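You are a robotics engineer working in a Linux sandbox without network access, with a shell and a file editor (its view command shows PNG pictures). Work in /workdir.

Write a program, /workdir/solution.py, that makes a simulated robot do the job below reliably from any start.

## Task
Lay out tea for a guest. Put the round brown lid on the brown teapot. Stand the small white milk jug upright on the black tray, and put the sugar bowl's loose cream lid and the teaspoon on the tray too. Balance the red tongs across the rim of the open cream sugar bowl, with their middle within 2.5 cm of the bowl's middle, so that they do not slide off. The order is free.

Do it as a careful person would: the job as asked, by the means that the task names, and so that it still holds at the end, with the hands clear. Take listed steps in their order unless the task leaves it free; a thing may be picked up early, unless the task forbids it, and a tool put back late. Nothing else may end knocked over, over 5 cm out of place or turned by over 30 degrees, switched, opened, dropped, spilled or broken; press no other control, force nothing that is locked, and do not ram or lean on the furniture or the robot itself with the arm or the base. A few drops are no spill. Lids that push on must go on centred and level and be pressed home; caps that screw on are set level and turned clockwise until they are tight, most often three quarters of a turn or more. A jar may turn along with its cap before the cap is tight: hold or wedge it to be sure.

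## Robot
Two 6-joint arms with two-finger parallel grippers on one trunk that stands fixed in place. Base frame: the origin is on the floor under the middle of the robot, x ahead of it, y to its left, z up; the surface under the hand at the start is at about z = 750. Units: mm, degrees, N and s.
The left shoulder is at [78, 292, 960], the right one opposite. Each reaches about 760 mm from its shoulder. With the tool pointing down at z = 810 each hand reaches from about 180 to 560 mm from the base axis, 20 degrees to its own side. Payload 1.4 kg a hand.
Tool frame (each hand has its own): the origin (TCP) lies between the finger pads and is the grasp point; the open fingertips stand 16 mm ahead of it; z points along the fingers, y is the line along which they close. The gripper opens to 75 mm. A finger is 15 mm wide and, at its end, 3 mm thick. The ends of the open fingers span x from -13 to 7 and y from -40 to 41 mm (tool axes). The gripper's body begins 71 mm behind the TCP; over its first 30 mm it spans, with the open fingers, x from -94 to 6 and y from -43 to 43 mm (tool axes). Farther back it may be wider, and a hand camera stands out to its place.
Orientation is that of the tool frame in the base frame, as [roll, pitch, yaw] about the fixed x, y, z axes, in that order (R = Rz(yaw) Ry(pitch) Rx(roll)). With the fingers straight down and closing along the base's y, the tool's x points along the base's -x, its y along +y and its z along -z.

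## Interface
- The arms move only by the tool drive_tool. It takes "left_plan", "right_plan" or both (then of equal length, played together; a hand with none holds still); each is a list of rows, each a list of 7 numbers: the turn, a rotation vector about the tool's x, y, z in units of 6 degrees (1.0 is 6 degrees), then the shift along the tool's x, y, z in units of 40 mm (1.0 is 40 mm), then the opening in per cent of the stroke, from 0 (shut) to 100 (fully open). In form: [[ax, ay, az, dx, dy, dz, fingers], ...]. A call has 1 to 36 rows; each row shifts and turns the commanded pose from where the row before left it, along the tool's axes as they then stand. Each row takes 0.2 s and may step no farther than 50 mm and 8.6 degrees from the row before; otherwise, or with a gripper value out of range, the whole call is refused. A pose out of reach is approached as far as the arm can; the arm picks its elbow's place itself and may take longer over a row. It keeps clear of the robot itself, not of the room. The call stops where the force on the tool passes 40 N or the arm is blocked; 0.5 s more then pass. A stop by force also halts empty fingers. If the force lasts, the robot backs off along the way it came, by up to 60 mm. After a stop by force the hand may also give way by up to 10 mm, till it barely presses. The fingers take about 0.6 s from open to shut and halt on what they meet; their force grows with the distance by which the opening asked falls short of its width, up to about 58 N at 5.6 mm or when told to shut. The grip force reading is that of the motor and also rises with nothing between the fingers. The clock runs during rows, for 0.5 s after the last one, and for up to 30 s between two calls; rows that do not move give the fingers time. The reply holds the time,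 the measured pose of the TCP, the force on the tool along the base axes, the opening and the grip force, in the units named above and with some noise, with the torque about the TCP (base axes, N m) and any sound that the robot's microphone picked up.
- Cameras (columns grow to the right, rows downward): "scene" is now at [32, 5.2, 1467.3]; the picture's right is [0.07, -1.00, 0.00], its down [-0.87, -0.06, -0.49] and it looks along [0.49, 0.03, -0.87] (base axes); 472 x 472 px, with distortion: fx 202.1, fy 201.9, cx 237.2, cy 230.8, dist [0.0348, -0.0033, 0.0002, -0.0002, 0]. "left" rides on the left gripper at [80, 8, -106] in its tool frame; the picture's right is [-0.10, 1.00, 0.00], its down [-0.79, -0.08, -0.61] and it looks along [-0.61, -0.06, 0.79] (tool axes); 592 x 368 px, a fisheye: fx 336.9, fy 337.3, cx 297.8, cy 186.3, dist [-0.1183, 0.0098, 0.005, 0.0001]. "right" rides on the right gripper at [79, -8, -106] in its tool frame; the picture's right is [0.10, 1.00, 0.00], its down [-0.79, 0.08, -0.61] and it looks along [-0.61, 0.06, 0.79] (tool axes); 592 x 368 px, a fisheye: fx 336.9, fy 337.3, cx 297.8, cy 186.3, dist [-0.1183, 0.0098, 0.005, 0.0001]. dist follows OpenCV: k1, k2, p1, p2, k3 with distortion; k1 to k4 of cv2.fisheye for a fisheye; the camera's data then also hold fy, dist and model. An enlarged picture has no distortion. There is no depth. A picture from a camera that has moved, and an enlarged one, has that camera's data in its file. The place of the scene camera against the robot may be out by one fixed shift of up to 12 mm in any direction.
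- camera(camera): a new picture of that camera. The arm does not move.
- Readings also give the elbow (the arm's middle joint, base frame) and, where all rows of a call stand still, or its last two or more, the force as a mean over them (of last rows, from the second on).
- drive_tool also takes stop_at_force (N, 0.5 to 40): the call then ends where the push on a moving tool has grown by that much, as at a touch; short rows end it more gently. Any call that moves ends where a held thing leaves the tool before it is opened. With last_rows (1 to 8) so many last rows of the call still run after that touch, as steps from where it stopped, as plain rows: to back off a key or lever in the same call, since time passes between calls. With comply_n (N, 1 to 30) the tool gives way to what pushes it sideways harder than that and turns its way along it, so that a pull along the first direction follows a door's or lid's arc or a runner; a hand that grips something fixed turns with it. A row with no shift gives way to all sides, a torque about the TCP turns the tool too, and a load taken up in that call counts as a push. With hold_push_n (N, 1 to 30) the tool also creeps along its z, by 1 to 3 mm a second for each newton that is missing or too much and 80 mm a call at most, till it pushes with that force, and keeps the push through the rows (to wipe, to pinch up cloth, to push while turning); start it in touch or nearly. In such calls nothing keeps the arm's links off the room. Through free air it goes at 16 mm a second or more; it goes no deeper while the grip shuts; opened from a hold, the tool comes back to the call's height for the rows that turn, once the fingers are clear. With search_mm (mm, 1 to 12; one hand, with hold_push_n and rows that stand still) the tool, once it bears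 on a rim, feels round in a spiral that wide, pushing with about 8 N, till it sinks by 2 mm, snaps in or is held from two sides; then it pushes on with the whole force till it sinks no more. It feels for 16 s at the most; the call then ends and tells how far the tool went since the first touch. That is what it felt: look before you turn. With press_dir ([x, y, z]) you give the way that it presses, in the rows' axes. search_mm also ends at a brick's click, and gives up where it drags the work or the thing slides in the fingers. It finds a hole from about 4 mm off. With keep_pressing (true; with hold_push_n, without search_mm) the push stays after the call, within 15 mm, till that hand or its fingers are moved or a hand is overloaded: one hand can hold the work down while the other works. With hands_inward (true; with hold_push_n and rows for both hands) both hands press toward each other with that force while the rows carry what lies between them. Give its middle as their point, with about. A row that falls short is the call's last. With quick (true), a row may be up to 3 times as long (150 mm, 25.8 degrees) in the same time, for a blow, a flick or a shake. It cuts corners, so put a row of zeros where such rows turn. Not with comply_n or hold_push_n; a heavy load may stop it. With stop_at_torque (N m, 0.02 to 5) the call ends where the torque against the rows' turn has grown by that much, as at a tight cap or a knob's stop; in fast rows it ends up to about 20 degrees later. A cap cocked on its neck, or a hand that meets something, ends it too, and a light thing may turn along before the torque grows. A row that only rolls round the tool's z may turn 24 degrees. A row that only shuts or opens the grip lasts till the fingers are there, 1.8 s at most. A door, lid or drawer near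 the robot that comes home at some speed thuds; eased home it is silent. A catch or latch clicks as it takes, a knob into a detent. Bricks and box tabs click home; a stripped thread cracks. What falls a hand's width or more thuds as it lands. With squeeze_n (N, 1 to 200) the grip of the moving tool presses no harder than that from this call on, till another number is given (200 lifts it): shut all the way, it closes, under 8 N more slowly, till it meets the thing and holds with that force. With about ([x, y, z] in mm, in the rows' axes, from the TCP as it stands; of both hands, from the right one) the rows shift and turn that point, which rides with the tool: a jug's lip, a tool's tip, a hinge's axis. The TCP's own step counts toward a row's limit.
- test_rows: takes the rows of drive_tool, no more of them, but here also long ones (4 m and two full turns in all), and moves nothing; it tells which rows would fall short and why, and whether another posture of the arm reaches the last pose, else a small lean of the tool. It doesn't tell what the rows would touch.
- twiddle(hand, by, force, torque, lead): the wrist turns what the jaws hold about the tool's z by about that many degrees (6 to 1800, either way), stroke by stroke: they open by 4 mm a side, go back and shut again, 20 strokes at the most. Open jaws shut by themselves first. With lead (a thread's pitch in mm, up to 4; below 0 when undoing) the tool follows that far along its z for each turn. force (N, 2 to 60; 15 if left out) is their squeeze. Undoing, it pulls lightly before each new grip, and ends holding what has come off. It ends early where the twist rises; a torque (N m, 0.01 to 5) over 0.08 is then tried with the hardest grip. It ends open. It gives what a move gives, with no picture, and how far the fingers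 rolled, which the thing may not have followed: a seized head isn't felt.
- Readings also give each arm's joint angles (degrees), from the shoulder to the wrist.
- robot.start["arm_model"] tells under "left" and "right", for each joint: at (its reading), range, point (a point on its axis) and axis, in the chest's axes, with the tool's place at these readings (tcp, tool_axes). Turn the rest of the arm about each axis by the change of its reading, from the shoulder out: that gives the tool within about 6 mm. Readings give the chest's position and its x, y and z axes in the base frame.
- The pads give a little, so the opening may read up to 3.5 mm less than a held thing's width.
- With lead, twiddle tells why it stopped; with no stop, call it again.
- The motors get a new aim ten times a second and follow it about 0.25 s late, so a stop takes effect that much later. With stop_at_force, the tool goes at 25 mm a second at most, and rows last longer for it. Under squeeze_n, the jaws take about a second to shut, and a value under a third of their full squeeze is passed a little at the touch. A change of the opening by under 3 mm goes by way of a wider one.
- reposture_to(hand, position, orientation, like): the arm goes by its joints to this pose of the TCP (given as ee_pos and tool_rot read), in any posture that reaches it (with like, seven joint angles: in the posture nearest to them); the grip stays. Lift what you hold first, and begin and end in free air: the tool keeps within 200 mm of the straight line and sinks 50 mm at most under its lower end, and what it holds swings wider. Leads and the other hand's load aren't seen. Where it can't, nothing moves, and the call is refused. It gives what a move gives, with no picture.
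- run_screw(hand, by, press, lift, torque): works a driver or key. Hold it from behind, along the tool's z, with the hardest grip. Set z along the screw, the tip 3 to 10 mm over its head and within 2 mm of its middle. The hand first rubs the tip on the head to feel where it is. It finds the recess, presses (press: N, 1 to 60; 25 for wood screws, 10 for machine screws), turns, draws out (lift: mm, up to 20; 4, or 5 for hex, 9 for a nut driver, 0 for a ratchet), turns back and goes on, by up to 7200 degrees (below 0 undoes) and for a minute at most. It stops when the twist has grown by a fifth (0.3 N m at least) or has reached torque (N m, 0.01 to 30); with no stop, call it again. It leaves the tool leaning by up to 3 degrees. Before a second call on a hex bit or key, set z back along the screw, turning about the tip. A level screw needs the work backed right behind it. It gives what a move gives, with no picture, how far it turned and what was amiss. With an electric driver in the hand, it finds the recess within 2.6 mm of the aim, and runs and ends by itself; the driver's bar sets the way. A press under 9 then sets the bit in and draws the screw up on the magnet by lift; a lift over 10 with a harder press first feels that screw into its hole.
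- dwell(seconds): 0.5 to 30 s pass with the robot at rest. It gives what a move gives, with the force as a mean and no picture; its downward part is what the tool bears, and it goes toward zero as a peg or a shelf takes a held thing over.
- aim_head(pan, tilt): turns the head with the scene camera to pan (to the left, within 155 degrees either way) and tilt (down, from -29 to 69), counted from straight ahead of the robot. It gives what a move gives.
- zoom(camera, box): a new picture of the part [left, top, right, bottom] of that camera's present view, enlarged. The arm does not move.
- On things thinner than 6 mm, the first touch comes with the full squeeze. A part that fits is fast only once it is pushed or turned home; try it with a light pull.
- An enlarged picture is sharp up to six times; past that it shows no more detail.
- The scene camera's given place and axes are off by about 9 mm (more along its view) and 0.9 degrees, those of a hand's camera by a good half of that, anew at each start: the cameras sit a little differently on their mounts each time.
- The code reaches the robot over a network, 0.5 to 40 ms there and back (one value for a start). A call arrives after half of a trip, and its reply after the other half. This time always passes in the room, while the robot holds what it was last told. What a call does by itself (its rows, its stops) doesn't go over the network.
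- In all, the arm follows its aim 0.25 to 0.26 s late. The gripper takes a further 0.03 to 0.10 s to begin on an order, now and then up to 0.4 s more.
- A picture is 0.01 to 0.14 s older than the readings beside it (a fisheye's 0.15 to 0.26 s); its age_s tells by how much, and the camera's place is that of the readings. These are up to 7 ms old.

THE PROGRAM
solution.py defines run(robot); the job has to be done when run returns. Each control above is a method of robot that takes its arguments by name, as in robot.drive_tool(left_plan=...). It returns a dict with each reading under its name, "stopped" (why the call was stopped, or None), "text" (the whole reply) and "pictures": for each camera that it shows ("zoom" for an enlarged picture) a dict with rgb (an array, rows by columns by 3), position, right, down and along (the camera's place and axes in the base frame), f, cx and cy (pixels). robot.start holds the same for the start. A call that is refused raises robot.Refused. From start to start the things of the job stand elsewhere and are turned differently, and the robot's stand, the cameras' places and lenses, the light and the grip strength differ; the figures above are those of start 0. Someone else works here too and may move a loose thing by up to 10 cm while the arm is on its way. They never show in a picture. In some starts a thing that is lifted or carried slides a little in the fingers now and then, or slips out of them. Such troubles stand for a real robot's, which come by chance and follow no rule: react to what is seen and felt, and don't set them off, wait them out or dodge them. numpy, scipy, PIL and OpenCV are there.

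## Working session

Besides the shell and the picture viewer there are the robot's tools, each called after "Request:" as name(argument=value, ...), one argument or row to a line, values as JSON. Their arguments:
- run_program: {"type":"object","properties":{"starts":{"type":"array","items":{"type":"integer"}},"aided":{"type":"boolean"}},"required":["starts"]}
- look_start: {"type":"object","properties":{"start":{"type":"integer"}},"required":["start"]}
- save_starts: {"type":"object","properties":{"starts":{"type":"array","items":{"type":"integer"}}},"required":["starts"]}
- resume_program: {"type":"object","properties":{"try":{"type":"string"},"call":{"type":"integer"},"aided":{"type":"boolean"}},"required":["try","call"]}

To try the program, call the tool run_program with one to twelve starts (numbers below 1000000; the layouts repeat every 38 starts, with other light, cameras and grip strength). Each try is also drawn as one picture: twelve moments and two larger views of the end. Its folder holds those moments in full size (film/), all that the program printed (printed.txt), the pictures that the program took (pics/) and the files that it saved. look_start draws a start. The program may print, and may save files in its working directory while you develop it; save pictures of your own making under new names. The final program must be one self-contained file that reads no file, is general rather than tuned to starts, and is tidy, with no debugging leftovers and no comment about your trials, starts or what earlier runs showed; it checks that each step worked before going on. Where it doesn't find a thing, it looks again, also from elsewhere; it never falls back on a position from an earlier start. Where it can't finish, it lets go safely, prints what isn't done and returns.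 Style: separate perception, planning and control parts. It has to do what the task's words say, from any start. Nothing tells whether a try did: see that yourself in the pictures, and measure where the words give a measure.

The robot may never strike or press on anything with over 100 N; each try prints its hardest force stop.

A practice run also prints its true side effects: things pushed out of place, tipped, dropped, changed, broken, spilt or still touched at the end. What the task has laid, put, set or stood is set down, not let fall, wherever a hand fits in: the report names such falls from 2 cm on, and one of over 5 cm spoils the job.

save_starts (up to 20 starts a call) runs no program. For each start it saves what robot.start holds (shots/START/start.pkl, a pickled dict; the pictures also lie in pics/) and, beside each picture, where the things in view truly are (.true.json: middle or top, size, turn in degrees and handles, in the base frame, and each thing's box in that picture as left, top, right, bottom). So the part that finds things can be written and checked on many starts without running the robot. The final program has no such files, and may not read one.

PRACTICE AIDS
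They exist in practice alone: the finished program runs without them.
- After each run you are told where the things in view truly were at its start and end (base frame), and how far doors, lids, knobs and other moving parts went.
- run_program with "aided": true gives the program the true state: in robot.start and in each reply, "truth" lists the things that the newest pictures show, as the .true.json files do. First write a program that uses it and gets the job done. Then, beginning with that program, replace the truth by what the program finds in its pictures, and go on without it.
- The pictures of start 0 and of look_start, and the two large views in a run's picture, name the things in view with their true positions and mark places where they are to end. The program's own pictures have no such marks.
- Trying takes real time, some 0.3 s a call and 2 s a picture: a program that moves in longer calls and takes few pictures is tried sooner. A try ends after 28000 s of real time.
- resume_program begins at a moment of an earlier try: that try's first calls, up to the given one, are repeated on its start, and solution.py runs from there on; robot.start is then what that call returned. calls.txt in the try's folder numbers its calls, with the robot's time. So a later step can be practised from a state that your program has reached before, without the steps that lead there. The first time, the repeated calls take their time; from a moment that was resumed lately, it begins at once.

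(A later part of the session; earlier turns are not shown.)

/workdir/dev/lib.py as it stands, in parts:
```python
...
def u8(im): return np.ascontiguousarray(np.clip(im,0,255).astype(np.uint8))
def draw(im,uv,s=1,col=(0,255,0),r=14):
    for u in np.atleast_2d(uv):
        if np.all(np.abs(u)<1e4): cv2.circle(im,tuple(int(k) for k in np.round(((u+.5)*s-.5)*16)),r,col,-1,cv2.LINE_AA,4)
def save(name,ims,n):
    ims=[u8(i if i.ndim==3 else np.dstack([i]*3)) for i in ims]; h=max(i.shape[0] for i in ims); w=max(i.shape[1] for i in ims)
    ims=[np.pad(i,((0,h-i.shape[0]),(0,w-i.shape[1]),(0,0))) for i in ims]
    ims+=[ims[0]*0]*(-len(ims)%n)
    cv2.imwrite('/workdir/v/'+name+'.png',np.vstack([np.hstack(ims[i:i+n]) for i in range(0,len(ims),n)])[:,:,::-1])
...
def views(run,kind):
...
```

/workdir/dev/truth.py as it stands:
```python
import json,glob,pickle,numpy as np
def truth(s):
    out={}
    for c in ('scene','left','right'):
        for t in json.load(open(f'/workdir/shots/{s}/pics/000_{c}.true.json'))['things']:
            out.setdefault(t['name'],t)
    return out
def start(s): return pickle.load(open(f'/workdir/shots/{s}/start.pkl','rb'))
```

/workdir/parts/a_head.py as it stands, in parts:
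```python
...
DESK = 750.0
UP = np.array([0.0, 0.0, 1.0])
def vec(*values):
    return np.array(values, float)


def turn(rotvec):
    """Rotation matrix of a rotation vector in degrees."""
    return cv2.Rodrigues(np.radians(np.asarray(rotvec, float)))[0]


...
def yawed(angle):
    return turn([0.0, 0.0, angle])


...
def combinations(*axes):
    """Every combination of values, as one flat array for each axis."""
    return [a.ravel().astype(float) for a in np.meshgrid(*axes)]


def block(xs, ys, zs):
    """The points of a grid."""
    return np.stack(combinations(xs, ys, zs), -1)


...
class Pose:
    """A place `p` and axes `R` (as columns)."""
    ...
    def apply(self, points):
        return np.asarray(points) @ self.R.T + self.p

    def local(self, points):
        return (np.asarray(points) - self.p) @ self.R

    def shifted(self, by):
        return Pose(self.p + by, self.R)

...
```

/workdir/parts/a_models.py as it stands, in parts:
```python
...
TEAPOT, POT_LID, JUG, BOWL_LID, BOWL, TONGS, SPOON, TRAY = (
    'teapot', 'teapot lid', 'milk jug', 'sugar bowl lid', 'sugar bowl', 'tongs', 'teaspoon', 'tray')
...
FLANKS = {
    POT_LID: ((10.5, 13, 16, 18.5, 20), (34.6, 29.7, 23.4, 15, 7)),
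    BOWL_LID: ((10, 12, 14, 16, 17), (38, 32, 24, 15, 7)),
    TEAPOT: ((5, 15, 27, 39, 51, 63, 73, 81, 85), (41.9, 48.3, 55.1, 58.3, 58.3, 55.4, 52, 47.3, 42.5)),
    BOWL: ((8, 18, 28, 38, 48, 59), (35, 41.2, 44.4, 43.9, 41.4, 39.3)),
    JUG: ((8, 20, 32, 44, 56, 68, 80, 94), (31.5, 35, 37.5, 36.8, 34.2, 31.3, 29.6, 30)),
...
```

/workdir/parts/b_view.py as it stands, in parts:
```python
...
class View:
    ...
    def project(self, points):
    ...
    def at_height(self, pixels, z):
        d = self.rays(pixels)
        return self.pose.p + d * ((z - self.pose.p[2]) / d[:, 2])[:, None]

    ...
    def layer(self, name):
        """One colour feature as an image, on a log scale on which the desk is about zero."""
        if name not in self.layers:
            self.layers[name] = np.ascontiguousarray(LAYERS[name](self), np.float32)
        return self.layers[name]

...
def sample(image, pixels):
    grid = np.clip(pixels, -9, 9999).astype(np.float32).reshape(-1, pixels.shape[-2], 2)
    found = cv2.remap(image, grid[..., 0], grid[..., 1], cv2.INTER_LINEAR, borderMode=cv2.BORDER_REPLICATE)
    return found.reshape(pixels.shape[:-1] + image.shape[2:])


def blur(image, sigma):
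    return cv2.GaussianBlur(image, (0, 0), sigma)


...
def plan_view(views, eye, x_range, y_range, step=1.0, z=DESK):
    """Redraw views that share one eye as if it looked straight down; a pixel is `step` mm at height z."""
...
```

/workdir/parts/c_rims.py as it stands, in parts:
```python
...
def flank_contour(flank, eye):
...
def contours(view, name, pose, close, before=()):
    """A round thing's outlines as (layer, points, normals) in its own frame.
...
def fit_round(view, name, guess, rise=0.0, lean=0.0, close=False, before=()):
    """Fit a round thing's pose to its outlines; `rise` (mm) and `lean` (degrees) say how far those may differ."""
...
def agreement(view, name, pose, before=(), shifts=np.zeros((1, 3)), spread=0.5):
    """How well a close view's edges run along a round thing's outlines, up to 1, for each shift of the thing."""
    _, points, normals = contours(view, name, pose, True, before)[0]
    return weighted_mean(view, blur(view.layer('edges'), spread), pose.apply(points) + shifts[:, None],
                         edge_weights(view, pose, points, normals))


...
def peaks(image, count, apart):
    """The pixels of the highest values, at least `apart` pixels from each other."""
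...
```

```bash
cd /workdir; cat parts/b_view.py; cat dev/lib.py dev/e34.py; cat dev/hv.py
```

```text
# ======================================================================================
# Perception
# ======================================================================================

class View:
    """A picture with its camera: projects points, casts rays and holds derived images."""

    def __init__(self, picture):
        self.rgb = np.asarray(picture['rgb'], np.float32)
        u, _, v = np.linalg.svd(np.c_[picture['right'], picture['down'], picture['along']])
        self.pose = Pose(vec(*picture['position']), u @ v)
        self.focal = vec(picture['f'], picture.get('fy', picture['f']))
        self.centre = vec(picture['cx'], picture['cy'])
        self.dist = picture.get('dist')
        self.fisheye = picture.get('model') == 'fisheye'
        self.valid = np.ones(self.rgb.shape[:2], bool)
        self.layers = {}

    def seen_from(self, pose):
        """The same picture, taken to be seen from another camera pose."""
        other = copy.copy(self)
        other.pose = pose
        return other

    def project(self, points):
        q = self.pose.local(points)
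        x, y, z, k = q[..., 0], q[..., 1], q[..., 2], self.dist
        if self.fisheye:
            r = np.hypot(x, y)
            t = np.minimum(np.arctan2(r, z), 1.6)
            scale = t * (1 + k[0] * t**2 + k[1] * t**4 + k[2] * t**6 + k[3] * t**8) / np.maximum(r, 1e-9)
            u, v = x * scale, y * scale
        else:
            u, v = x / np.maximum(z, 1.0), y / np.maximum(z, 1.0)
            if k is not None:
                r2 = np.minimum(u * u + v * v, 5.0)
                scale = 1 + k[0] * r2 + k[1] * r2**2 + k[4] * r2**3
                u, v = (u * scale + 2 * k[2] * u * v + k[3] * (r2 + 2 * u * u),
                        v * scale + k[2] * (r2 + 2 * v * v) + 2 * k[3] * u * v)
        return np.stack([u, v], -1) * self.focal + self.centre

    def rays(self, pixels):
        n, k = (np.atleast_2d(pixels) - self.centre) / self.focal, self.dist
        if self.fisheye:
            r = np.linalg.norm(n, axis=1)
            t = r.copy()
            for _ in range(20):
                t = r / (1 + k[0] * t**2 + k[1] * t**4 + k[2] * t**6 + k[3] * t**8)
            d = np.c_[n * (np.sin(t) / np.maximum(r, 1e-9))[:, None], np.cos(t)]
        else:
            if k is not None:
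                n = cv2.undistortPoints(n[:, None], np.eye(3), np.array(k))[:, 0]
            d = np.c_[n, np.ones(len(n))]
        return d / np.linalg.norm(d, axis=1)[:, None] @ self.pose.R.T

    def at_height(self, pixels, z):
        d = self.rays(pixels)
        return self.pose.p + d * ((z - self.pose.p[2]) / d[:, 2])[:, None]

    def shows(self, pixels, border=1):
        height, width = self.valid.shape
        u, v = pixels[..., 0], pixels[..., 1]
        inside = (u >= border) & (u <= width - 1 - border) & (v >= border) & (v <= height - 1 - border)
        return inside & self.valid[np.clip(v, 0, height - 1).astype(int), np.clip(u, 0, width - 1).astype(int)]

    def layer(self, name):
        """One colour feature as an image, on a log scale on which the desk is about zero."""
        if name not in self.layers:
            self.layers[name] = np.ascontiguousarray(LAYERS[name](self), np.float32)
        return self.layers[name]

    def values(self, name, points):
        """A layer's values at 3D points; NaN where they are out of view."""
        pixels = self.project(points)
        return np.where(self.shows(pixels), sample(self.layer(name), pixels), np.nan)

    def without(self, layer):
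        """The same view with the places where a layer is high marked as not valid."""
        other = copy.copy(self)
        other.valid = self.valid & (cv2.dilate(self.layer(layer), np.ones((7, 7))) < 0.5)
        return other


def sample(image, pixels):
    grid = np.clip(pixels, -9, 9999).astype(np.float32).reshape(-1, pixels.shape[-2], 2)
    found = cv2.remap(image, grid[..., 0], grid[..., 1], cv2.INTER_LINEAR, borderMode=cv2.BORDER_REPLICATE)
    return found.reshape(pixels.shape[:-1] + image.shape[2:])


def blur(image, sigma):
    return cv2.GaussianBlur(image, (0, 0), sigma)


def log_colour(view):
    """Log colour relative to the desk, which is the commonest of the brighter colours."""
    pixels = view.rgb[view.valid][::7]
    desk = np.median(pixels[pixels.sum(1) >= np.percentile(pixels.sum(1), 45)], 0)
    return np.log((blur(view.rgb, 0.8) / desk + 0.07) / 1.07)


def glints(view):
    """Where a small highlight on something dark is near."""
    light, patch = view.layer('light'), cv2.getStructuringElement(cv2.MORPH_ELLIPSE, (13, 13))
    ground = cv2.morphologyEx(light, cv2.MORPH_OPEN, patch)
    return cv2.dilate(ramp(light - ground, 0.4, 0.9) * ramp(light, -0.6, -0.1) * ramp(ground, -0.4, -0.7), patch)


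def edge_directions(view, faint):
    """Edges as (cos, sin) of twice their normal's angle, at most of unit length; `faint` ones get half that."""
    dy, dx = np.gradient(view.layer('colour'), axis=(0, 1))
    dx, dy = (np.dstack([d / 1.7, 1.15 * (d - d.mean(2, keepdims=True))]) for d in (dx, dy))
    xx, yy, xy = (blur((a * b).sum(2), 1.0) for a, b in ((dx, dx), (dy, dy), (dx, dy)))
    return np.dstack([xx - yy, 2 * xy]) / (xx + yy + faint**2)[..., None] * view.valid[..., None]


LAYERS = {
    'colour': log_colour,
    'light': lambda v: np.log(np.exp(v.layer('colour')).mean(2)),
    'dark': lambda v: -v.layer('light'),
    'red': lambda v: v.layer('colour')[..., 0] - v.layer('colour')[..., 1],
    'blue': lambda v: v.layer('colour')[..., 2] - v.layer('colour')[..., 0],
    'brown': lambda v: ramp(v.layer('red'), 0.15, 0.3) * ramp(v.layer('blue'), -0.25, -0.45),
    'scarlet': lambda v: ramp(v.layer('red'), 0.6, 1.1),
    'red, not brown': lambda v: ramp(2 * v.layer('red') + v.layer('blue'), 0.3, 0.65),
    'black': lambda v: ramp(v.layer('light'), -0.8, -1.4),
    'china': lambda v: ramp(v.layer('blue'), 0.03, 0.15) + 0.5 * ramp(v.layer('light'), 0.0, 0.3),
    'edges': lambda v: edge_directions(v, 0.02),
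    'bold edges': lambda v: edge_directions(v, 0.08),
    'glint': glints,
}


def plan_view(views, eye, x_range, y_range, step=1.0, z=DESK):
    """Redraw views that share one eye as if it looked straight down; a pixel is `step` mm at height z."""
    xs, ys = np.arange(x_range[1], x_range[0], -step), np.arange(y_range[1], y_range[0], -step)
    grid = np.stack(np.broadcast_arrays(xs[:, None], ys[None, :], z), -1)
    total, weight = np.zeros(grid.shape, np.float32), np.zeros(grid.shape[:2], np.float32)
    for view in views:
        pixels = view.project(grid)
        size = vec(*view.rgb.shape[1::-1])
        inward = np.minimum(pixels, size - pixels).min(-1)
        w = view.shows(pixels) * np.clip(inward / 20, 0.01, 1) * (view.focal[0] / 200) ** 4
        total += w[..., None] * sample(view.rgb, pixels)
        weight += w
    plan = View(dict(rgb=total / np.maximum(weight, 1e-9)[..., None], position=eye,
                     right=[0, -1, 0], down=[-1, 0, 0], along=[0, 0, -1], f=(eye[2] - z) / step,
                     cx=(ys[0] - eye[1]) / step, cy=(xs[0] - eye[0]) / step))
    plan.valid = weight > 0
    return plan


def match_exposure(tile, overview):
    """Scale an enlarged picture's colours to those of the whole picture."""
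    height, width = tile.rgb.shape[:2]
    pixels = np.stack(np.meshgrid(np.arange(4.0, width, 8), np.arange(4.0, height, 8)), -1)
    there = overview.project(tile.pose.p + 1000 * tile.rays(pixels.reshape(-1, 2))).reshape(pixels.shape)
    own = sample(blur(tile.rgb, 3), pixels).reshape(-1, 3)
    other = sample(overview.rgb, there).reshape(-1, 3)
    good = (np.minimum(own, other).min(1) > 25) & (np.maximum(own, other).max(1) < 240)
    if good.sum() > 50:
        tile.rgb = tile.rgb * np.median(other[good] / own[good], 0)
import os,sys,glob,pickle,time,json
sys.path.insert(0,'/workdir/dev')
for _f in sorted(glob.glob('/workdir/parts/[a-y]_*.py')): exec(compile(open(_f).read(),_f,'exec'))
from truth import truth as _truth
def truth(s): return _truth(s%38)
np.set_printoptions(precision=2,suppress=True,linewidth=170)
def load(run): return pickle.load(open(f'/workdir/runs/{run}/log.pkl','rb'))
def pic(d): return View(next(iter(d['pictures'].values())))
def u8(im): return np.ascontiguousarray(np.clip(im,0,255).astype(np.uint8))
def draw(im,uv,s=1,col=(0,255,0),r=14):
    for u in np.atleast_2d(uv):
        if np.all(np.abs(u)<1e4): cv2.circle(im,tuple(int(k) for k in np.round(((u+.5)*s-.5)*16)),r,col,-1,cv2.LINE_AA,4)
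def save(name,ims,n):
    ims=[u8(i if i.ndim==3 else np.dstack([i]*3)) for i in ims]; h=max(i.shape[0] for i in ims); w=max(i.shape[1] for i in ims)
    ims=[np.pad(i,((0,h-i.shape[0]),(0,w-i.shape[1]),(0,0))) for i in ims]
    ims+=[ims[0]*0]*(-len(ims)%n)
    cv2.imwrite('/workdir/v/'+name+'.png',np.vstack([np.hstack(ims[i:i+n]) for i in range(0,len(ims),n)])[:,:,::-1])
S9=[49,51,53,57,65,69,70,71,72,73,74]
def dbg(*a):
    if os.environ.get("D"): print(*[round(float(x),3) if isinstance(x,(float,np.floating)) else x for x in a],end=" ")
from replay import replay
def views(run,kind):
    L=load(run)
    for o in replay(run):
        if o['kind']!=kind: continue
        o=dict(o); o['things']={n:Pose(*p) for n,p in o['things'].items()}
        if kind=='hand':
            v=pic(L[o['i']][1]); hide_gripper(v,Pose(*o['mount']),o['gap']); o['view']=v.seen_from(Pose(*o['pose'])); o['tool']=Pose(*o['tool'])
        else:
            ov=pic(L[o['i']][1]); T=[pic(d) for t,d in L[o['i']+1:o['i']+9]]
            for t in T: match_exposure(t,ov)
            cam=corrected(ov.pose,o['head']); o['view']=plan_view([v.seen_from(cam) for v in T+[ov]],cam.p,*DESK_AREA)
        yield o
def seats(f='seat'):
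    for d in pickle.load(open('/tmp/'+f+'.pkl','rb')):
        p,R=d['pose']; v=View(dict(rgb=d['rgb'],position=p,right=R[:,0],down=R[:,1],along=R[:,2],f=d['focal'][0],fy=d['focal'][1],cx=d['centre'][0],cy=d['centre'][1],dist=d['dist'],model='fisheye')); v.valid=d['valid']
        yield dict(d,view=v,tool=Pose(*d['tool']),held=Pose(*d['held']),pot=Pose(*d['pot']))
def plans():
    for d in pickle.load(open('/tmp/plans.pkl','rb')):
        v=View(dict(rgb=d['rgb'],position=d['eye'],right=[0,-1,0],down=[-1,0,0],along=[0,0,-1],f=d['focal'][0],cx=d['centre'][0],cy=d['centre'][1])); v.valid=d['valid']
        yield dict(d,view=v,things={n:Pose(*p) for n,p in d['things'].items()})
def unpack(f):
    for d in pickle.load(open('/tmp/'+f+'.pkl','rb')):
        p,R=d['pose']; v=View(dict(rgb=d['rgb'],position=p,right=R[:,0],down=R[:,1],along=R[:,2],f=d['focal'][0],fy=d['focal'][1],cx=d['centre'][0],cy=d['centre'][1],dist=d['dist'],model='fisheye')); v.valid=d['valid']
        yield dict(d,view=v,**{k:Pose(*d[k]) for k in ('tool','held','pot') if k in d})


_job_init = Job.__init__
def _resumed_init(self, robot):
    if 'left' not in robot.start['pictures']:
        robot.start = dict(robot.dwell(seconds=0.5))
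        robot.start['pictures'] = {c: robot.camera(camera=c)['pictures'][c] for c in ('left', 'right', 'scene')}
    _job_init(self, robot)
Job.__init__ = _resumed_init
_next_up = Job.next_up
Job.next_up = lambda self: [n for n in _next_up(self) if n == TONGS]
from lib import *
ims=[]
for spec in sys.argv[1:]:
    run,idx=spec.split(':'); want=list(map(int,idx.split(',')))
    for o in views(run,'hand'):
        if o['i'] not in want: continue
        v=o['view']; im=u8((v.rgb/255)**.7*255+~v.valid[...,None]*vec(0,0,30))
        for n,p in o['things'].items():
            if n in RIMS: draw(im,outline(v,RIMS[n][0],p)[0][::3],r=10)
            elif n==TONGS: draw(im,v.project(p.apply(STENCILS[n].groups[0][2]))[::2],r=10)
            elif n==SPOON: draw(im,v.project(p.apply(np.r_[SPOON_HANDLE,SPOON_BOWL]))[::2],r=10)
        cv2.putText(im,run[4:]+' '+str(o['i']),(80,20),0,.6,(0,255,255)); ims.append(im[:330,50:540])
save('a',ims,3)
```

```bash
cd /workdir/dev; cat replay.py | head -30; ls e*.py | tail -8; cat e30.py 2>/dev/null | head -40; cat > t93.py <<'E'
from lib import *
ims=[]
for run in ('037_start15','041_start240','043_start406'):
    P=[o for o in views(run,'plan') ]
    o=[o for o in P if JUG not in o['things']][1]
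    v=o['view']; print(run,o['i'],[t for t in (o['truth'] or []) if 'jug' in t['name']])
    a,b=v.project(vec(720,150,750)).astype(int),v.project(vec(250,-450,750)).astype(int)
    ims.append((v.rgb[a[1]:b[1],a[0]:b[0]]/255)**.7*255)
save('a',ims,3)
E
python3 t93.py; grep -n "TRUE milk" ../runs/041_start240/dbg.txt ../runs/037_start15/dbg.txt | cut -c1-150
```

```text
"""replay a run's own solution.py on its log; collects hand views and plan views -> /tmp/rp_RUN.pkl"""
import sys,os,pickle,types,numpy as np
def replay(run):
    f=f'/tmp/rp_{run}.pkl'
    if os.path.exists(f'/workdir/runs/{run}/views.pkl'): f=f'/workdir/runs/{run}/views.pkl'
    if os.path.exists(f): return pickle.load(open(f,'rb'))
    L=pickle.load(open(f'/workdir/runs/{run}/log.pkl','rb')); src=open(f'/workdir/runs/{run}/solution.py').read()
    src=src[:src.index('import pickle, time, traceback')]
    m=types.ModuleType('sol'); sys.modules['sol']=m; m.dbg=lambda *a:None; exec(compile(src,'sol','exec'),m.__dict__)
    class Fake:
        i=0; start=L[0][1]; Refused=type('Refused',(Exception,),{})
        def __getattr__(s,n):
            def call(**kw):
                s.i+=1; assert L[s.i][0]==n,(s.i,n,L[s.i][0]); return L[s.i][1]
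            return call
    F=Fake(); out=[]; pp=lambda p:(p.p,p.R)
    if hasattr(m,'Worker'):
        look=m.Worker.look
        def look2(w,hand):
            v=look(w,hand); out.append(dict(i=F.i,kind='hand',hand=hand,pose=pp(v.pose),tool=pp(w.where(hand)),mount=pp(w.models[hand].mount),gap=w.arms.gap(hand),things={n:pp(p) for n,p in w.things.items()},truth=L[F.i][1].get('truth'))); return v
        m.Worker.look=look2
        plan=m.Worker.plan_picture
        def plan2(w):
            i=F.i+1; v=plan(w); out.append(dict(i=i,kind='plan',head=w.head.copy(),things={n:pp(p) for n,p in w.things.items()},truth=L[i][1].get('truth'))); return v
        m.Worker.plan_picture=plan2
    else:
        J=[]; init=m.Job.__init__
        def init2(j,r): init(j,r); J.append(j)
        m.Job.__init__=init2; look=m.Cameras.look; desk=m.Cameras.desk
        def look2(c,arm):
e35.py
e36.py
e4.py
e5.py
e6.py
e7.py
e8.py
ed.py


_read = Job.read
def _hiding_read(self, plan):
    seen = _read(self, plan)
    x = round([t for t in self.robot.start['truth'] if t['name'] == 'teaspoon'][0]['centre'][0])
    hide = [(SPOON,), (JUG, TONGS), (POT_LID, SPOON), (BOWL_LID, BOWL), (TEAPOT, TRAY)][x % 5]
    if plan.pose.p[2] > 1300 and not self.searches:
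        dbg('HIDE', hide)
        for n in hide: seen.pop(n, None)
    else:
        dbg('SEEN', {n: np.r_[p.p, bearing(p.R[:, 0])].round(0).tolist() for n, p in seen.items()})
    return seen
Job.read = _hiding_read
037_start15 32 [{'name': 'milk jug', 'centre': [676.0, 44.0, 800.0], 'size': [115.0, 75.0, 100.0], 'yaw': -58.0, 'tilt': 0, 'foot_top_z': [750.0, 850.0], 'handles': [[704.0, -2.0, 814.0]]}]
041_start240 32 [{'name': 'milk jug', 'centre': [545.0, -44.0, 800.0], 'size': [115.0, 75.0, 100.0], 'yaw': -2.0, 'tilt': 0, 'foot_top_z': [750.0, 850.0], 'handles': [[598.0, -45.0, 814.0]]}]
043_start406 32 []
../runs/041_start240/dbg.txt:116:149        TRUE milk jug [541. -46. 800.   1.] -2.0 
../runs/041_start240/dbg.txt:118:150        TRUE milk jug [541. -46. 802.   1.] -1.0 
../runs/041_start240/dbg.txt:120:151        TRUE milk jug [542. -46. 805.   1.] -1.0 
../runs/041_start240/dbg.txt:122:152        TRUE milk jug [543. -45. 809.   1.] -2.0 
../runs/041_start240/dbg.txt:125:154        TRUE milk jug [544. -45. 814.   1.] -1.0 
../runs/041_start240/dbg.txt:127:155        TRUE milk jug [545. -44. 819.   1.] -1.0 
../runs/041_start240/dbg.txt:129:156        TRUE milk jug [545. -44. 823.   0.] -1.0 
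../runs/041_start240/dbg.txt:130:157        TRUE milk jug [545. -44. 826.   0.] -1.0 
../runs/041_start240/dbg.txt:133:160        TRUE milk jug [ 502. -195.  787.   96.] 6.0 
../runs/041_start240/dbg.txt:214:258        TRUE milk jug [ 494. -209.  787.   96.] 18.0 
../runs/037_start15/dbg.txt:502:471        TRUE milk jug [673.  44. 800.   1.] -58.0 
../runs/037_start15/dbg.txt:505:473        TRUE milk jug [671.  45. 800.   1.] -58.0 
../runs/037_start15/dbg.txt:508:475        TRUE milk jug [671.  45. 803.   2.] -58.0 
../runs/037_start15/dbg.txt:510:476        TRUE milk jug [676.  43. 811.   1.] -58.0 
../runs/037_start15/dbg.txt:512:477        TRUE milk jug [674.  43. 810.   1.] -58.0 
../runs/037_start15/dbg.txt:514:478        TRUE milk jug [676.  42. 819.   0.] -58.0 
../runs/037_start15/dbg.txt:515:479        TRUE milk jug [676.  42. 824.   0.] -58.0 
../runs/037_start15/dbg.txt:518:482        TRUE milk jug [416.  27. 839.  11.] -45.0 
../runs/037_start15/dbg.txt:521:485        TRUE milk jug [420.  24. 836.   9.] -44.0 
../runs/037_start15/dbg.txt:523:486        TRUE milk jug [421.  23. 833.   8.] -44.0 
../runs/037_start15/dbg.txt:525:487        TRUE milk jug [424.  21. 833.   7.] -44.0 
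../runs/037_start15/dbg.txt:527:488        TRUE milk jug [424.  21. 831.   6.] -44.0 
../runs/037_start15/dbg.txt:530:490        TRUE milk jug [424.  20. 828.   6.] -44.0 
../runs/037_start15/dbg.txt:532:491        TRUE milk jug [423.  21. 824.   6.] -44.0 
../runs/037_start15/dbg.txt:534:492        TRUE milk jug [424.  20. 819.   6.] -44.0 
../runs/037_start15/dbg.txt:536:493        TRUE milk jug [424.  21. 815.   6.] -44.0 
../runs/037_start15/dbg.txt:538:494        TRUE milk jug [422.  22. 808.   7.] -44.0 
../runs/037_start15/dbg.txt:541:496        TRUE milk jug [425.  20. 804.   6.] -44.0 
../runs/037_start15/dbg.txt:543:497        TRUE milk jug [425.  20. 801.   6.] -44.0 
../runs/037_start15/dbg.txt:546:499        TRUE milk jug [427.  18. 801.   5.] -44.0 
../runs/037_start15/dbg.txt:548:500        TRUE milk jug [429.  17. 801.   4.] -44.0 
../runs/037_start15/dbg.txt:550:502        TRUE milk jug [426.  17. 800.   0.] -44.0 
../runs/037_start15/dbg.txt:576:536        TRUE milk jug [421.  12. 803.   2.] -44.0 
../runs/037_start15/dbg.txt:578:537        TRUE milk jug [424.  15. 809.   1.] -44.0 
../runs/037_start15/dbg.txt:580:538        TRUE milk jug [424.  16. 812.   1.] -45.0 
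../runs/037_start15/dbg.txt:582:539        TRUE milk jug [425.  16. 815.   1.] -45.0 
../runs/037_start15/dbg.txt:584:540        TRUE milk jug [425.  16. 820.   1.] -45.0 
../runs/037_start15/dbg.txt:586:541        TRUE milk jug [425.  17. 823.   1.] -44.0 
../runs/037_start15/dbg.txt:587:542        TRUE milk jug [424.  15. 823.   1.] -44.0 
../runs/037_start15/dbg.txt:590:545        TRUE milk jug [ 436. -303.  846.    2.] -37.0 
../runs/037_start15/dbg.txt:597:548        TRUE milk jug [ 438. -303.  846.    2.] -37.0 
../runs/037_start15/dbg.txt:600:549        TRUE milk jug [ 466. -320.  798.   39.] -44.0 
```

View /workdir/v/a.png

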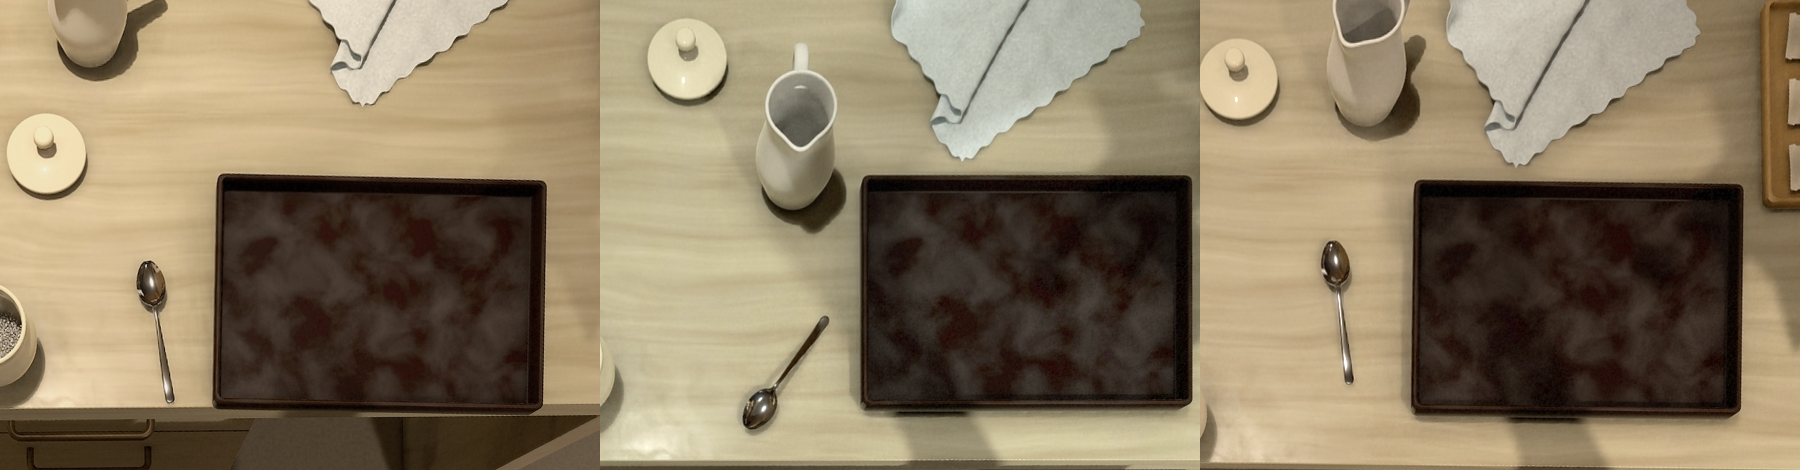

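```bash
cd /workdir/dev; cat > t93.py <<'E'
from lib import *
ims=[]
for run,after in (('037_start15',550),('041_start240',161),('043_start406',270)):
    o=[o for o in views(run,'plan') if o['i']>after][0]
    v=o['view']; print(run,o['i'],[t for t in (o['truth'] or []) if 'jug' in t['name']])
    a,b=v.project(vec(720,50,750)).astype(int),v.project(vec(250,-450,750)).astype(int)
    ims.append((v.rgb[a[1]:b[1],a[0]:b[0]]/255)**.7*255)
save('a',ims,3)
E
python3 t93.py; cat e33.py e35.py | head -70; grep -l "slip" e*.py
```

```text
037_start15 556 [{'name': 'milk jug', 'centre': [466.0, -320.0, 798.0], 'size': [115.0, 75.0, 100.0], 'yaw': -44.0, 'tilt': 40, 'foot_top_z': [719.0, 877.0], 'handles': [[504.0, -353.0, 775.0]]}]
041_start240 168 [{'name': 'milk jug', 'centre': [501.0, -195.0, 787.0], 'size': [115.0, 75.0, 100.0], 'yaw': 6.0, 'tilt': 96, 'foot_top_z': [734.0, 840.0], 'handles': [[555.0, -202.0, 775.0]]}]
043_start406 275 []


_drive0 = Arm.drive
_inj = dict(n=0, rng=None, names=Counter())
def _dropping_drive(self, path, step, **options):
    m = self.motors
    if _inj['rng'] is None:
        _inj['rng'] = np.random.default_rng(int(m.robot.start['pictures']['scene']['f'] * 1000))
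    if self.load and len(path) == 1 and _inj['names'][self.load] < 1 and _inj['rng'].random() < 0.045:
        _inj['names'][self.load] += 1
        dbg('DROP', self.load, (self.where() @ self.held).p, [f.name for f in traceback.extract_stack()[-5:-1]])
        m.opening[self.hand] = min(75.0, max(m.gap(self.hand) + 14, GRIPS[self.load].held[1] + 3))
        m.state = m.robot.drive_tool(**{self.hand + '_plan': [m.row(STILL, m.opening[self.hand])] * 3})
        m.aim[self.hand] = m.aim[self.hand]
        self.check_load()
    return _drive0(self, path, step, **options)
Arm.drive = _dropping_drive


_job_init = Job.__init__
def _resumed_init(self, robot):
    if 'left' not in robot.start['pictures']:
        robot.start = dict(robot.dwell(seconds=0.5))
        robot.start['pictures'] = {c: robot.camera(camera=c)['pictures'][c] for c in ('left', 'right', 'scene')}
    _job_init(self, robot)
Job.__init__ = _resumed_init
_next_up = Job.next_up
Job.next_up = lambda self: [n for n in _next_up(self) if n == TONGS]
_plan_tipping = plan_tipping
def plan_tipping(grasp, pose, things):
    steps = _plan_tipping(grasp, pose, things)
    return [Pose(2 * steps[0].p - s.p, s.R) for s in steps]
```

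View /workdir/v/a.png

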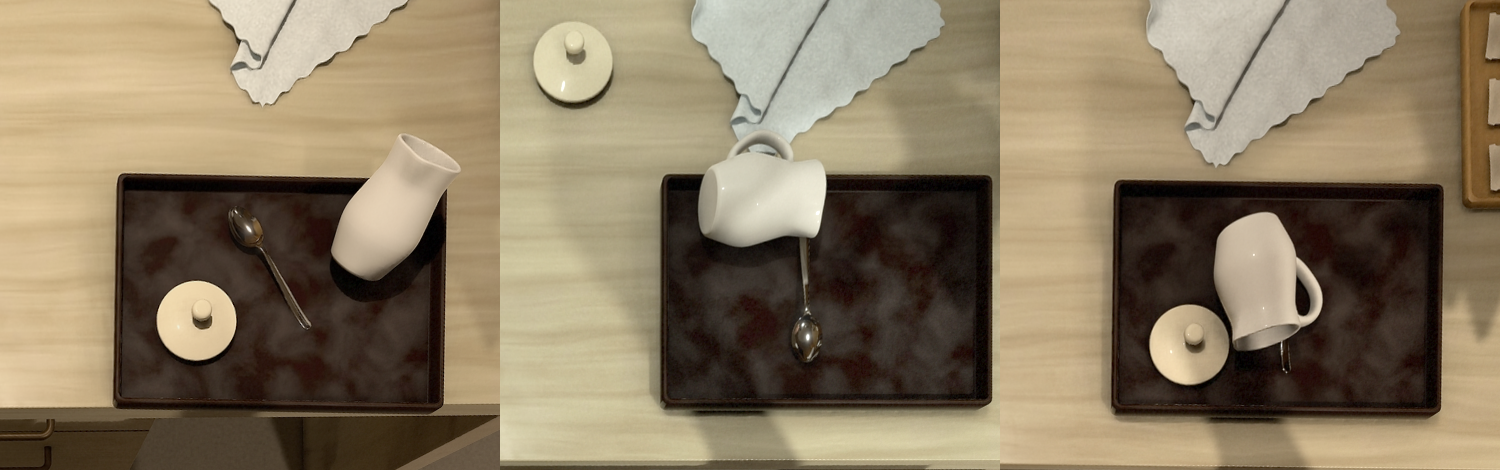

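```bash
cd /workdir; rm -rf parts_bak_3; cp -r parts parts_bak_3; cd dev; cat > t94.py <<'E'
from lib import *
def fallen(belly, yaw, tilt):
    R = yawed(yaw) @ turn([0, tilt, 0])
    return Pose(belly - 40 * R[:, 2], R)
def find_fallen_jug(plan):
    shifts, found = block(np.arange(-24, 25, 4), np.arange(-24, 25, 4), [0]), []
    for pixel in peaks(blur(plan.layer('china'), 15), 12, 45):
        belly = plan.at_height(pixel, DESK + 42)[0]
        near = plan_view([plan], plan.pose.p, belly[0] + vec(-130, 150), belly[1] + vec(-140, 140), z=DESK + 42)
        guesses = [fallen(belly, *angles) for angles in zip(*combinations(np.arange(0, 360, 15), (40, 68, 96)))]
        votes = np.array([agreement(near, JUG, guess, (), shifts, 2.0) for guess in guesses])
        i, j = np.unravel_index(votes.argmax(), votes.shape)
        found.append((votes.max(), guesses[i].shifted(shifts[j])))
    out=[]
    for v,g in found:
        for _ in range(2): g = fit_round(plan, JUG, g, 2.0, 8.0, True).pose
        out.append((v, agreement(plan, JUG, g)[0], g))
    return out
ims=[]
for run,after in (('037_start15',550),('041_start240',161),('043_start406',270)):
    o=[o for o in views(run,'plan') if o['i']>after][0]
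    v=o['view']; t=time.time(); F=find_fallen_jug(v); print(run,time.time()-t)
    im=u8((v.rgb/255)**.7*255); 
    for s,a,g in F:
        print('  %.2f %.2f'%(s,a),g.apply(50*UP),np.degrees(np.arccos(g.R[2,2])))
        draw(im,v.project(g.apply(contours(v,JUG,g,True)[0][1])),col=(0,255,0) if a==max(f[1] for f in F) else (255,0,0),r=16)
    ims+=[cv2.resize(im,None,fx=.7,fy=.7,interpolation=cv2.INTER_AREA),cv2.resize(v.layer('china')*170,None,fx=.7,fy=.7,interpolation=cv2.INTER_AREA)]
save('a',ims,2)
E
python3 t94.py
```

```text
037_start15 5.440167427062988
  0.59 0.66 [ 722.09 -194.24  779.62] 97.32961042318642
  0.55 0.63 [ 732.97 -199.6   774.81] 97.53471347543568
  0.22 0.27 [ 730.75 -200.2   788.55] 63.08779606959367
  0.21 0.21 [ 669.21 -191.02  794.02] 32.95071195056434
  0.54 0.57 [ 753.86 -216.2   805.64] 98.10328626158687
  0.22 0.23 [ 651.86 -250.95  802.81] 44.281467293977165
  0.25 0.35 [ 692.76 -286.42  807.75] 44.09455327004545
  0.57 0.58 [ 820.02 -252.65  781.37] 101.00744304375847
  0.20 0.22 [ 646.33 -227.5   800.29] 40.50591151874626
  0.56 0.73 [ 473.91 -312.68  807.39] 39.333023658768866
  0.25 0.32 [ 762.48 -327.67  765.49] 98.3379950554992
  0.51 0.59 [ 774.56 -222.71  776.11] 97.64527699190918
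041_start240 5.575477123260498
  0.36 0.42 [ 480.56 -190.98  812.91] 94.95492211666446
  0.58 0.62 [ 670.08 -196.23  787.33] 96.15677123806167
  0.61 0.67 [ 656.93 -189.81  795.43] 95.91185022794258
  0.57 0.59 [ 686.13 -208.41  810.7 ] 96.80199495210991
  0.53 0.62 [ 636.61 -178.69  797.25] 95.14657360404354
  0.53 0.61 [ 675.78 -199.94  789.56] 96.51747212899753
  0.46 0.53 [ 486.46 -155.15  789.26] 99.45988722778999
  0.21 0.22 [ 593.08 -250.63  797.13] 32.81496792536552
  0.46 0.51 [ 796.44 -265.74  744.09] 99.00573805332579
  0.25 0.28 [ 657.17 -295.56  756.57] 96.50742025852077
  0.19 0.21 [ 725.64 -253.88  791.85] 99.3600556963282
  0.43 0.41 [283.46  87.97 800.15] 96.18886187108617
043_start406 5.613588809967041
  0.53 0.64 [ 656.2  -149.49  785.85] 100.59936849539474
  0.53 0.64 [ 655.98 -149.45  786.19] 100.6082613111865
  0.51 0.56 [ 710.08 -180.51  783.67] 96.14228769327234
  0.40 0.48 [ 746.6  -203.75  784.76] 100.5915296558758
  0.48 0.58 [ 720.71 -182.89  767.23] 100.88738683714902
  0.25 0.30 [ 675.63 -161.04  785.85] 61.866110246028356
  0.53 0.77 [ 410.67 -193.76  794.65] 93.5044947137258
  0.22 0.21 [ 616.34 -156.87  801.23] 43.985144142121875
  0.24 0.27 [ 576.03 -212.17  790.97] 96.26354932346396
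  0.46 0.64 [ 657.54 -149.33  781.44] 100.46169490490705
  0.20 0.24 [ 700.78 -248.68  805.59] 42.102119896786476
  0.57 0.74 [ 408.05 -192.77  798.46] 92.60392352382524
```

View /workdir/v/a.png

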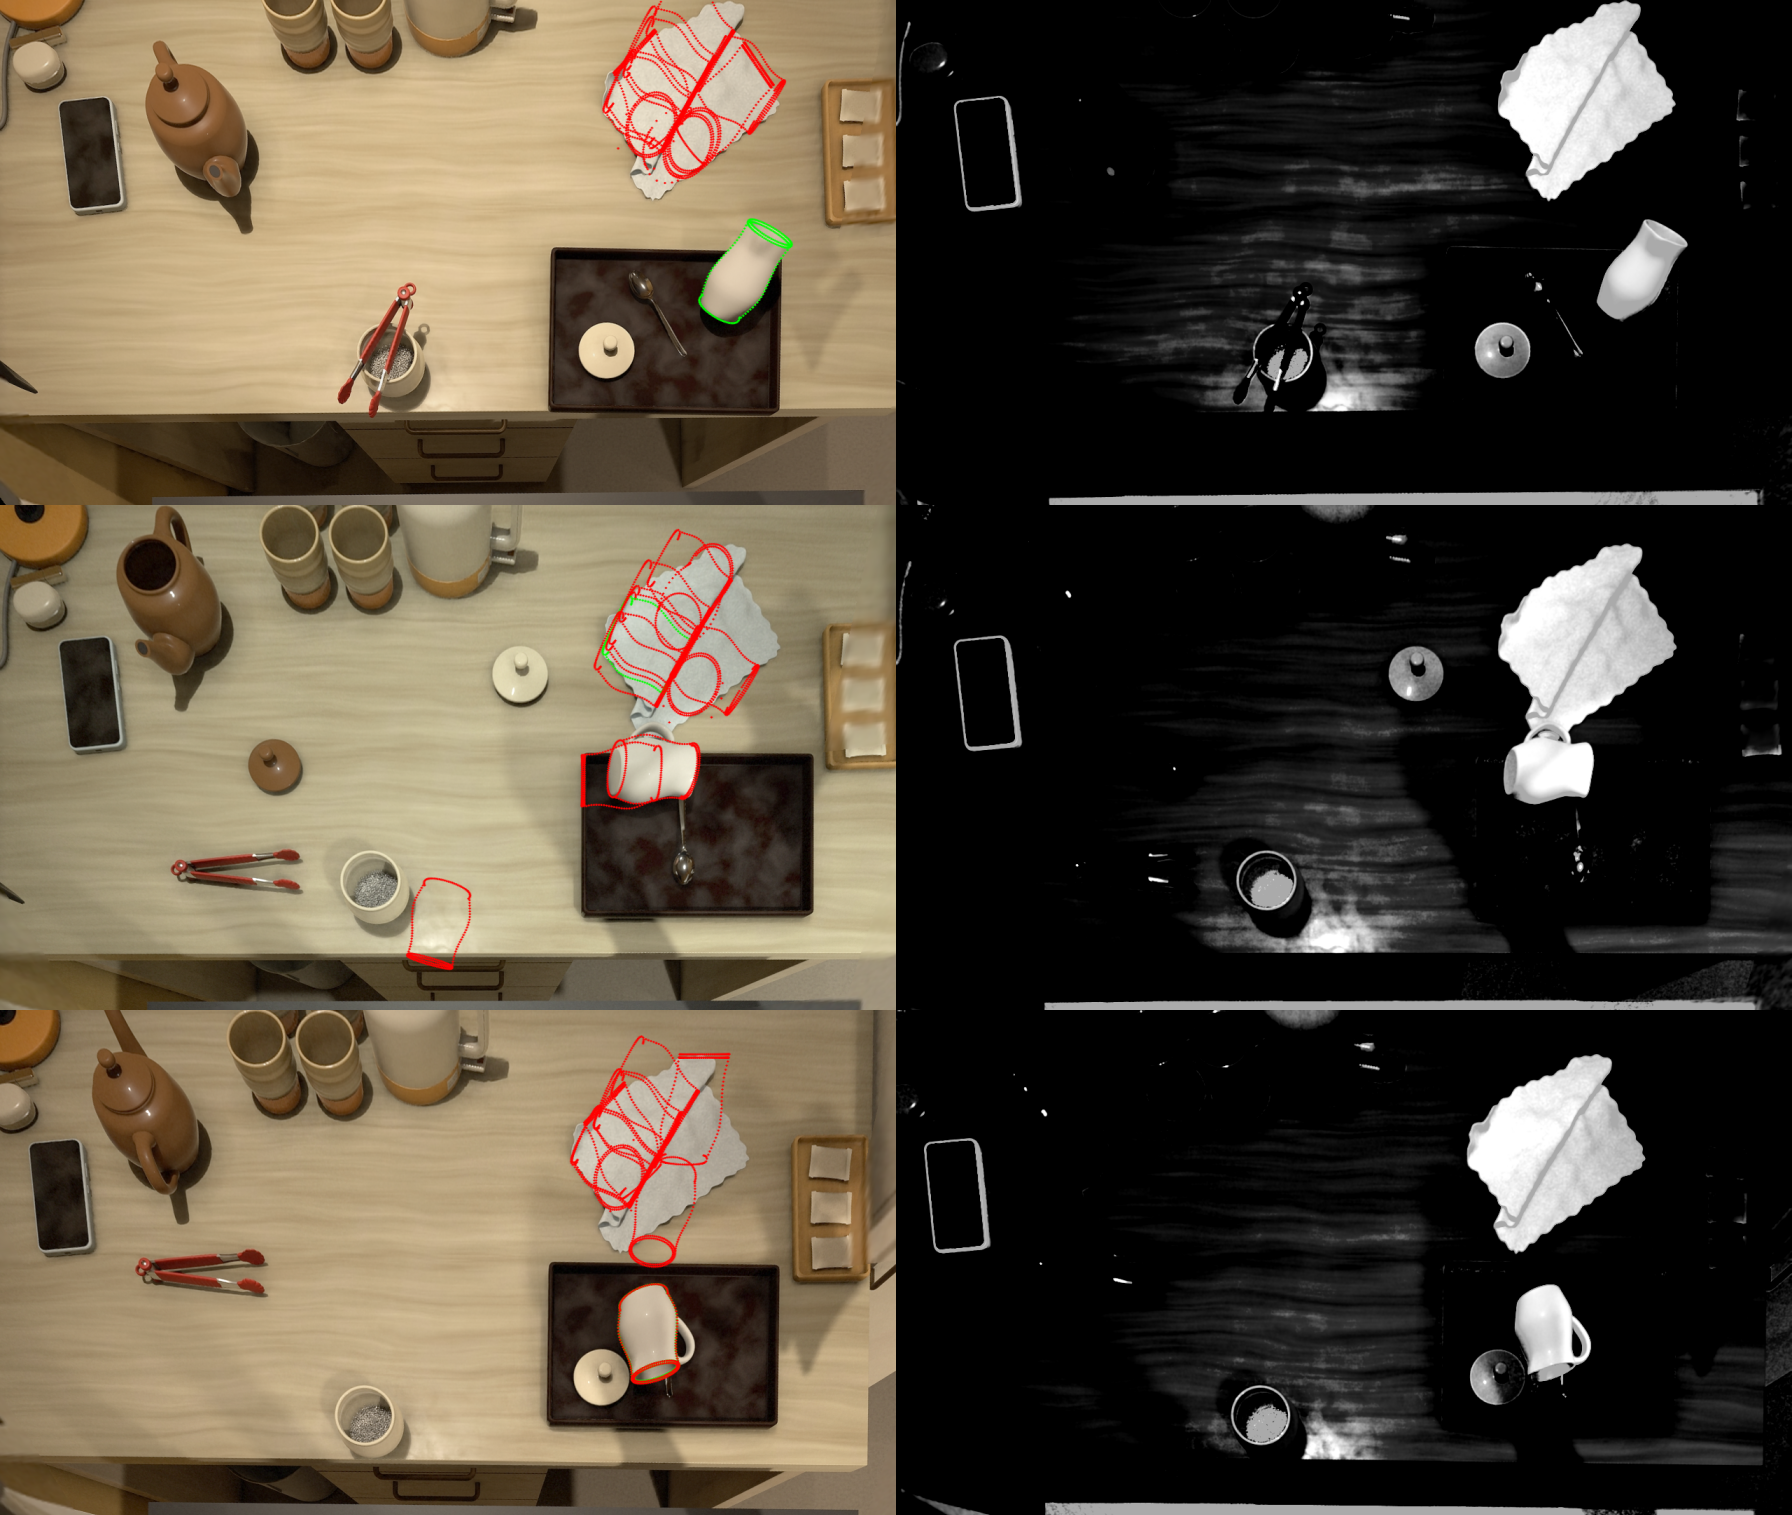

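```bash
cd /workdir/dev; cat > t94.py <<'E'
from lib import *
def fallen(belly, yaw, tilt):
    R = yawed(yaw) @ turn([0, tilt, 0])
    return Pose(belly - 40 * R[:, 2], R)
def fallen_votes(plan, pose, shifts):
    points, normals = flank_contour(FLANKS[JUG], pose.local(plan.pose.p))
    inside, outside = (sample(plan.layer('china'), plan.project(pose.apply(points + by * normals) + shifts[:, None])) for by in (-7, 5))
    return np.mean(inside - outside, -1) / 2 + agreement(plan, JUG, pose, (), shifts, 2.0)
def find_fallen_jug(plan):
    shifts, found = block(np.arange(-28, 29, 4), np.arange(-28, 29, 4), [0]), []
    china = plan.layer('china')
    for pixel in peaks(blur(china, 14) - blur(china, 45), 6, 60):
        belly = plan.at_height(pixel, DESK + 42)[0]
        near = plan_view([plan], plan.pose.p, belly[0] + vec(-130, 150), belly[1] + vec(-140, 140), z=DESK + 42)
        near.layers['china']=sample(china,plan.project(near.at_height(np.stack(np.meshgrid(np.arange(280.),np.arange(280.)),-1).reshape(-1,2),DESK)).reshape(280,280,2))
        guesses = [fallen(belly, *angles) for angles in zip(*combinations(np.arange(0, 360, 15), (40, 68, 96)))]
        votes = np.array([fallen_votes(near, guess, shifts) for guess in guesses])
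        i, j = np.unravel_index(votes.argmax(), votes.shape)
        found.append((votes.max(), guesses[i].shifted(shifts[j])))
    out=[]
    for v,g in found:
        for _ in range(2): g = fit_round(plan, JUG, g, 2.0, 8.0, True).pose
        out.append((v, fallen_votes(plan, g, np.zeros((1,3)))[0], g))
    return out
ims=[]
for run,after in (('037_start15',550),('041_start240',161),('043_start406',270)):
    o=[o for o in views(run,'plan') if o['i']>after][0]
    v=o['view']; t=time.time(); F=find_fallen_jug(v); print(run,time.time()-t)
    im=u8((v.rgb/255)**.7*255); 
    for s,a,g in F:
        print('  %.2f %.2f'%(s,a),g.apply(50*UP),np.degrees(np.arccos(g.R[2,2])))
        draw(im,v.project(g.apply(contours(v,JUG,g,True)[0][1])),col=(0,255,0) if a==max(f[1] for f in F) else (255,0,0),r=16)
    ims+=[im[:600,700:]]
save('a',ims,3)
E
python3 t94.py
```

```text
037_start15 4.038405418395996
  1.14 1.17 [ 473.86 -312.67  807.43] 39.35026290901815
  0.58 0.57 [350.83 113.73 772.82] 68.0489092186327
  0.53 0.49 [ 628.19 -205.29  797.19] 71.95405896547571
  0.84 0.82 [ 382.32 -111.22  781.11] 95.54379561253292
  0.40 0.22 [ 151.76 -455.06  737.09] 100.48474588859797
  0.67 0.62 [ 487.23 -321.68  794.57] 71.89721304313969
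041_start240 3.918752431869507
  0.62 0.62 [275.89  92.08 805.7 ] 35.6591171294796
  0.73 0.72 [ 489.25 -199.12  801.91] 42.681023945508706
  0.89 0.90 [ 480.2  -189.8   813.29] 90.09584718774613
  0.45 0.44 [ 734.59 -273.7   799.66] 64.69841039818107
  0.77 0.79 [ 657.52 -190.06  794.51] 95.91192183162933
  0.77 0.70 [345.2  190.63 804.02] 43.37090247291552
043_start406 3.7893929481506348
  1.11 1.16 [ 410.46 -193.68  794.94] 93.42789845869194
  0.62 0.58 [283.88  93.32 778.74] 94.57982910109028
  0.88 1.06 [ 403.32 -188.86  810.75] 75.13861567729042
  0.58 0.48 [ 568.32 -166.42  788.94] 70.24131894723232
  0.67 0.79 [ 656.15 -149.5   785.82] 100.60200783314662
  0.48 0.51 [ 728.91 -234.24  796.86] 64.86574583993635
```

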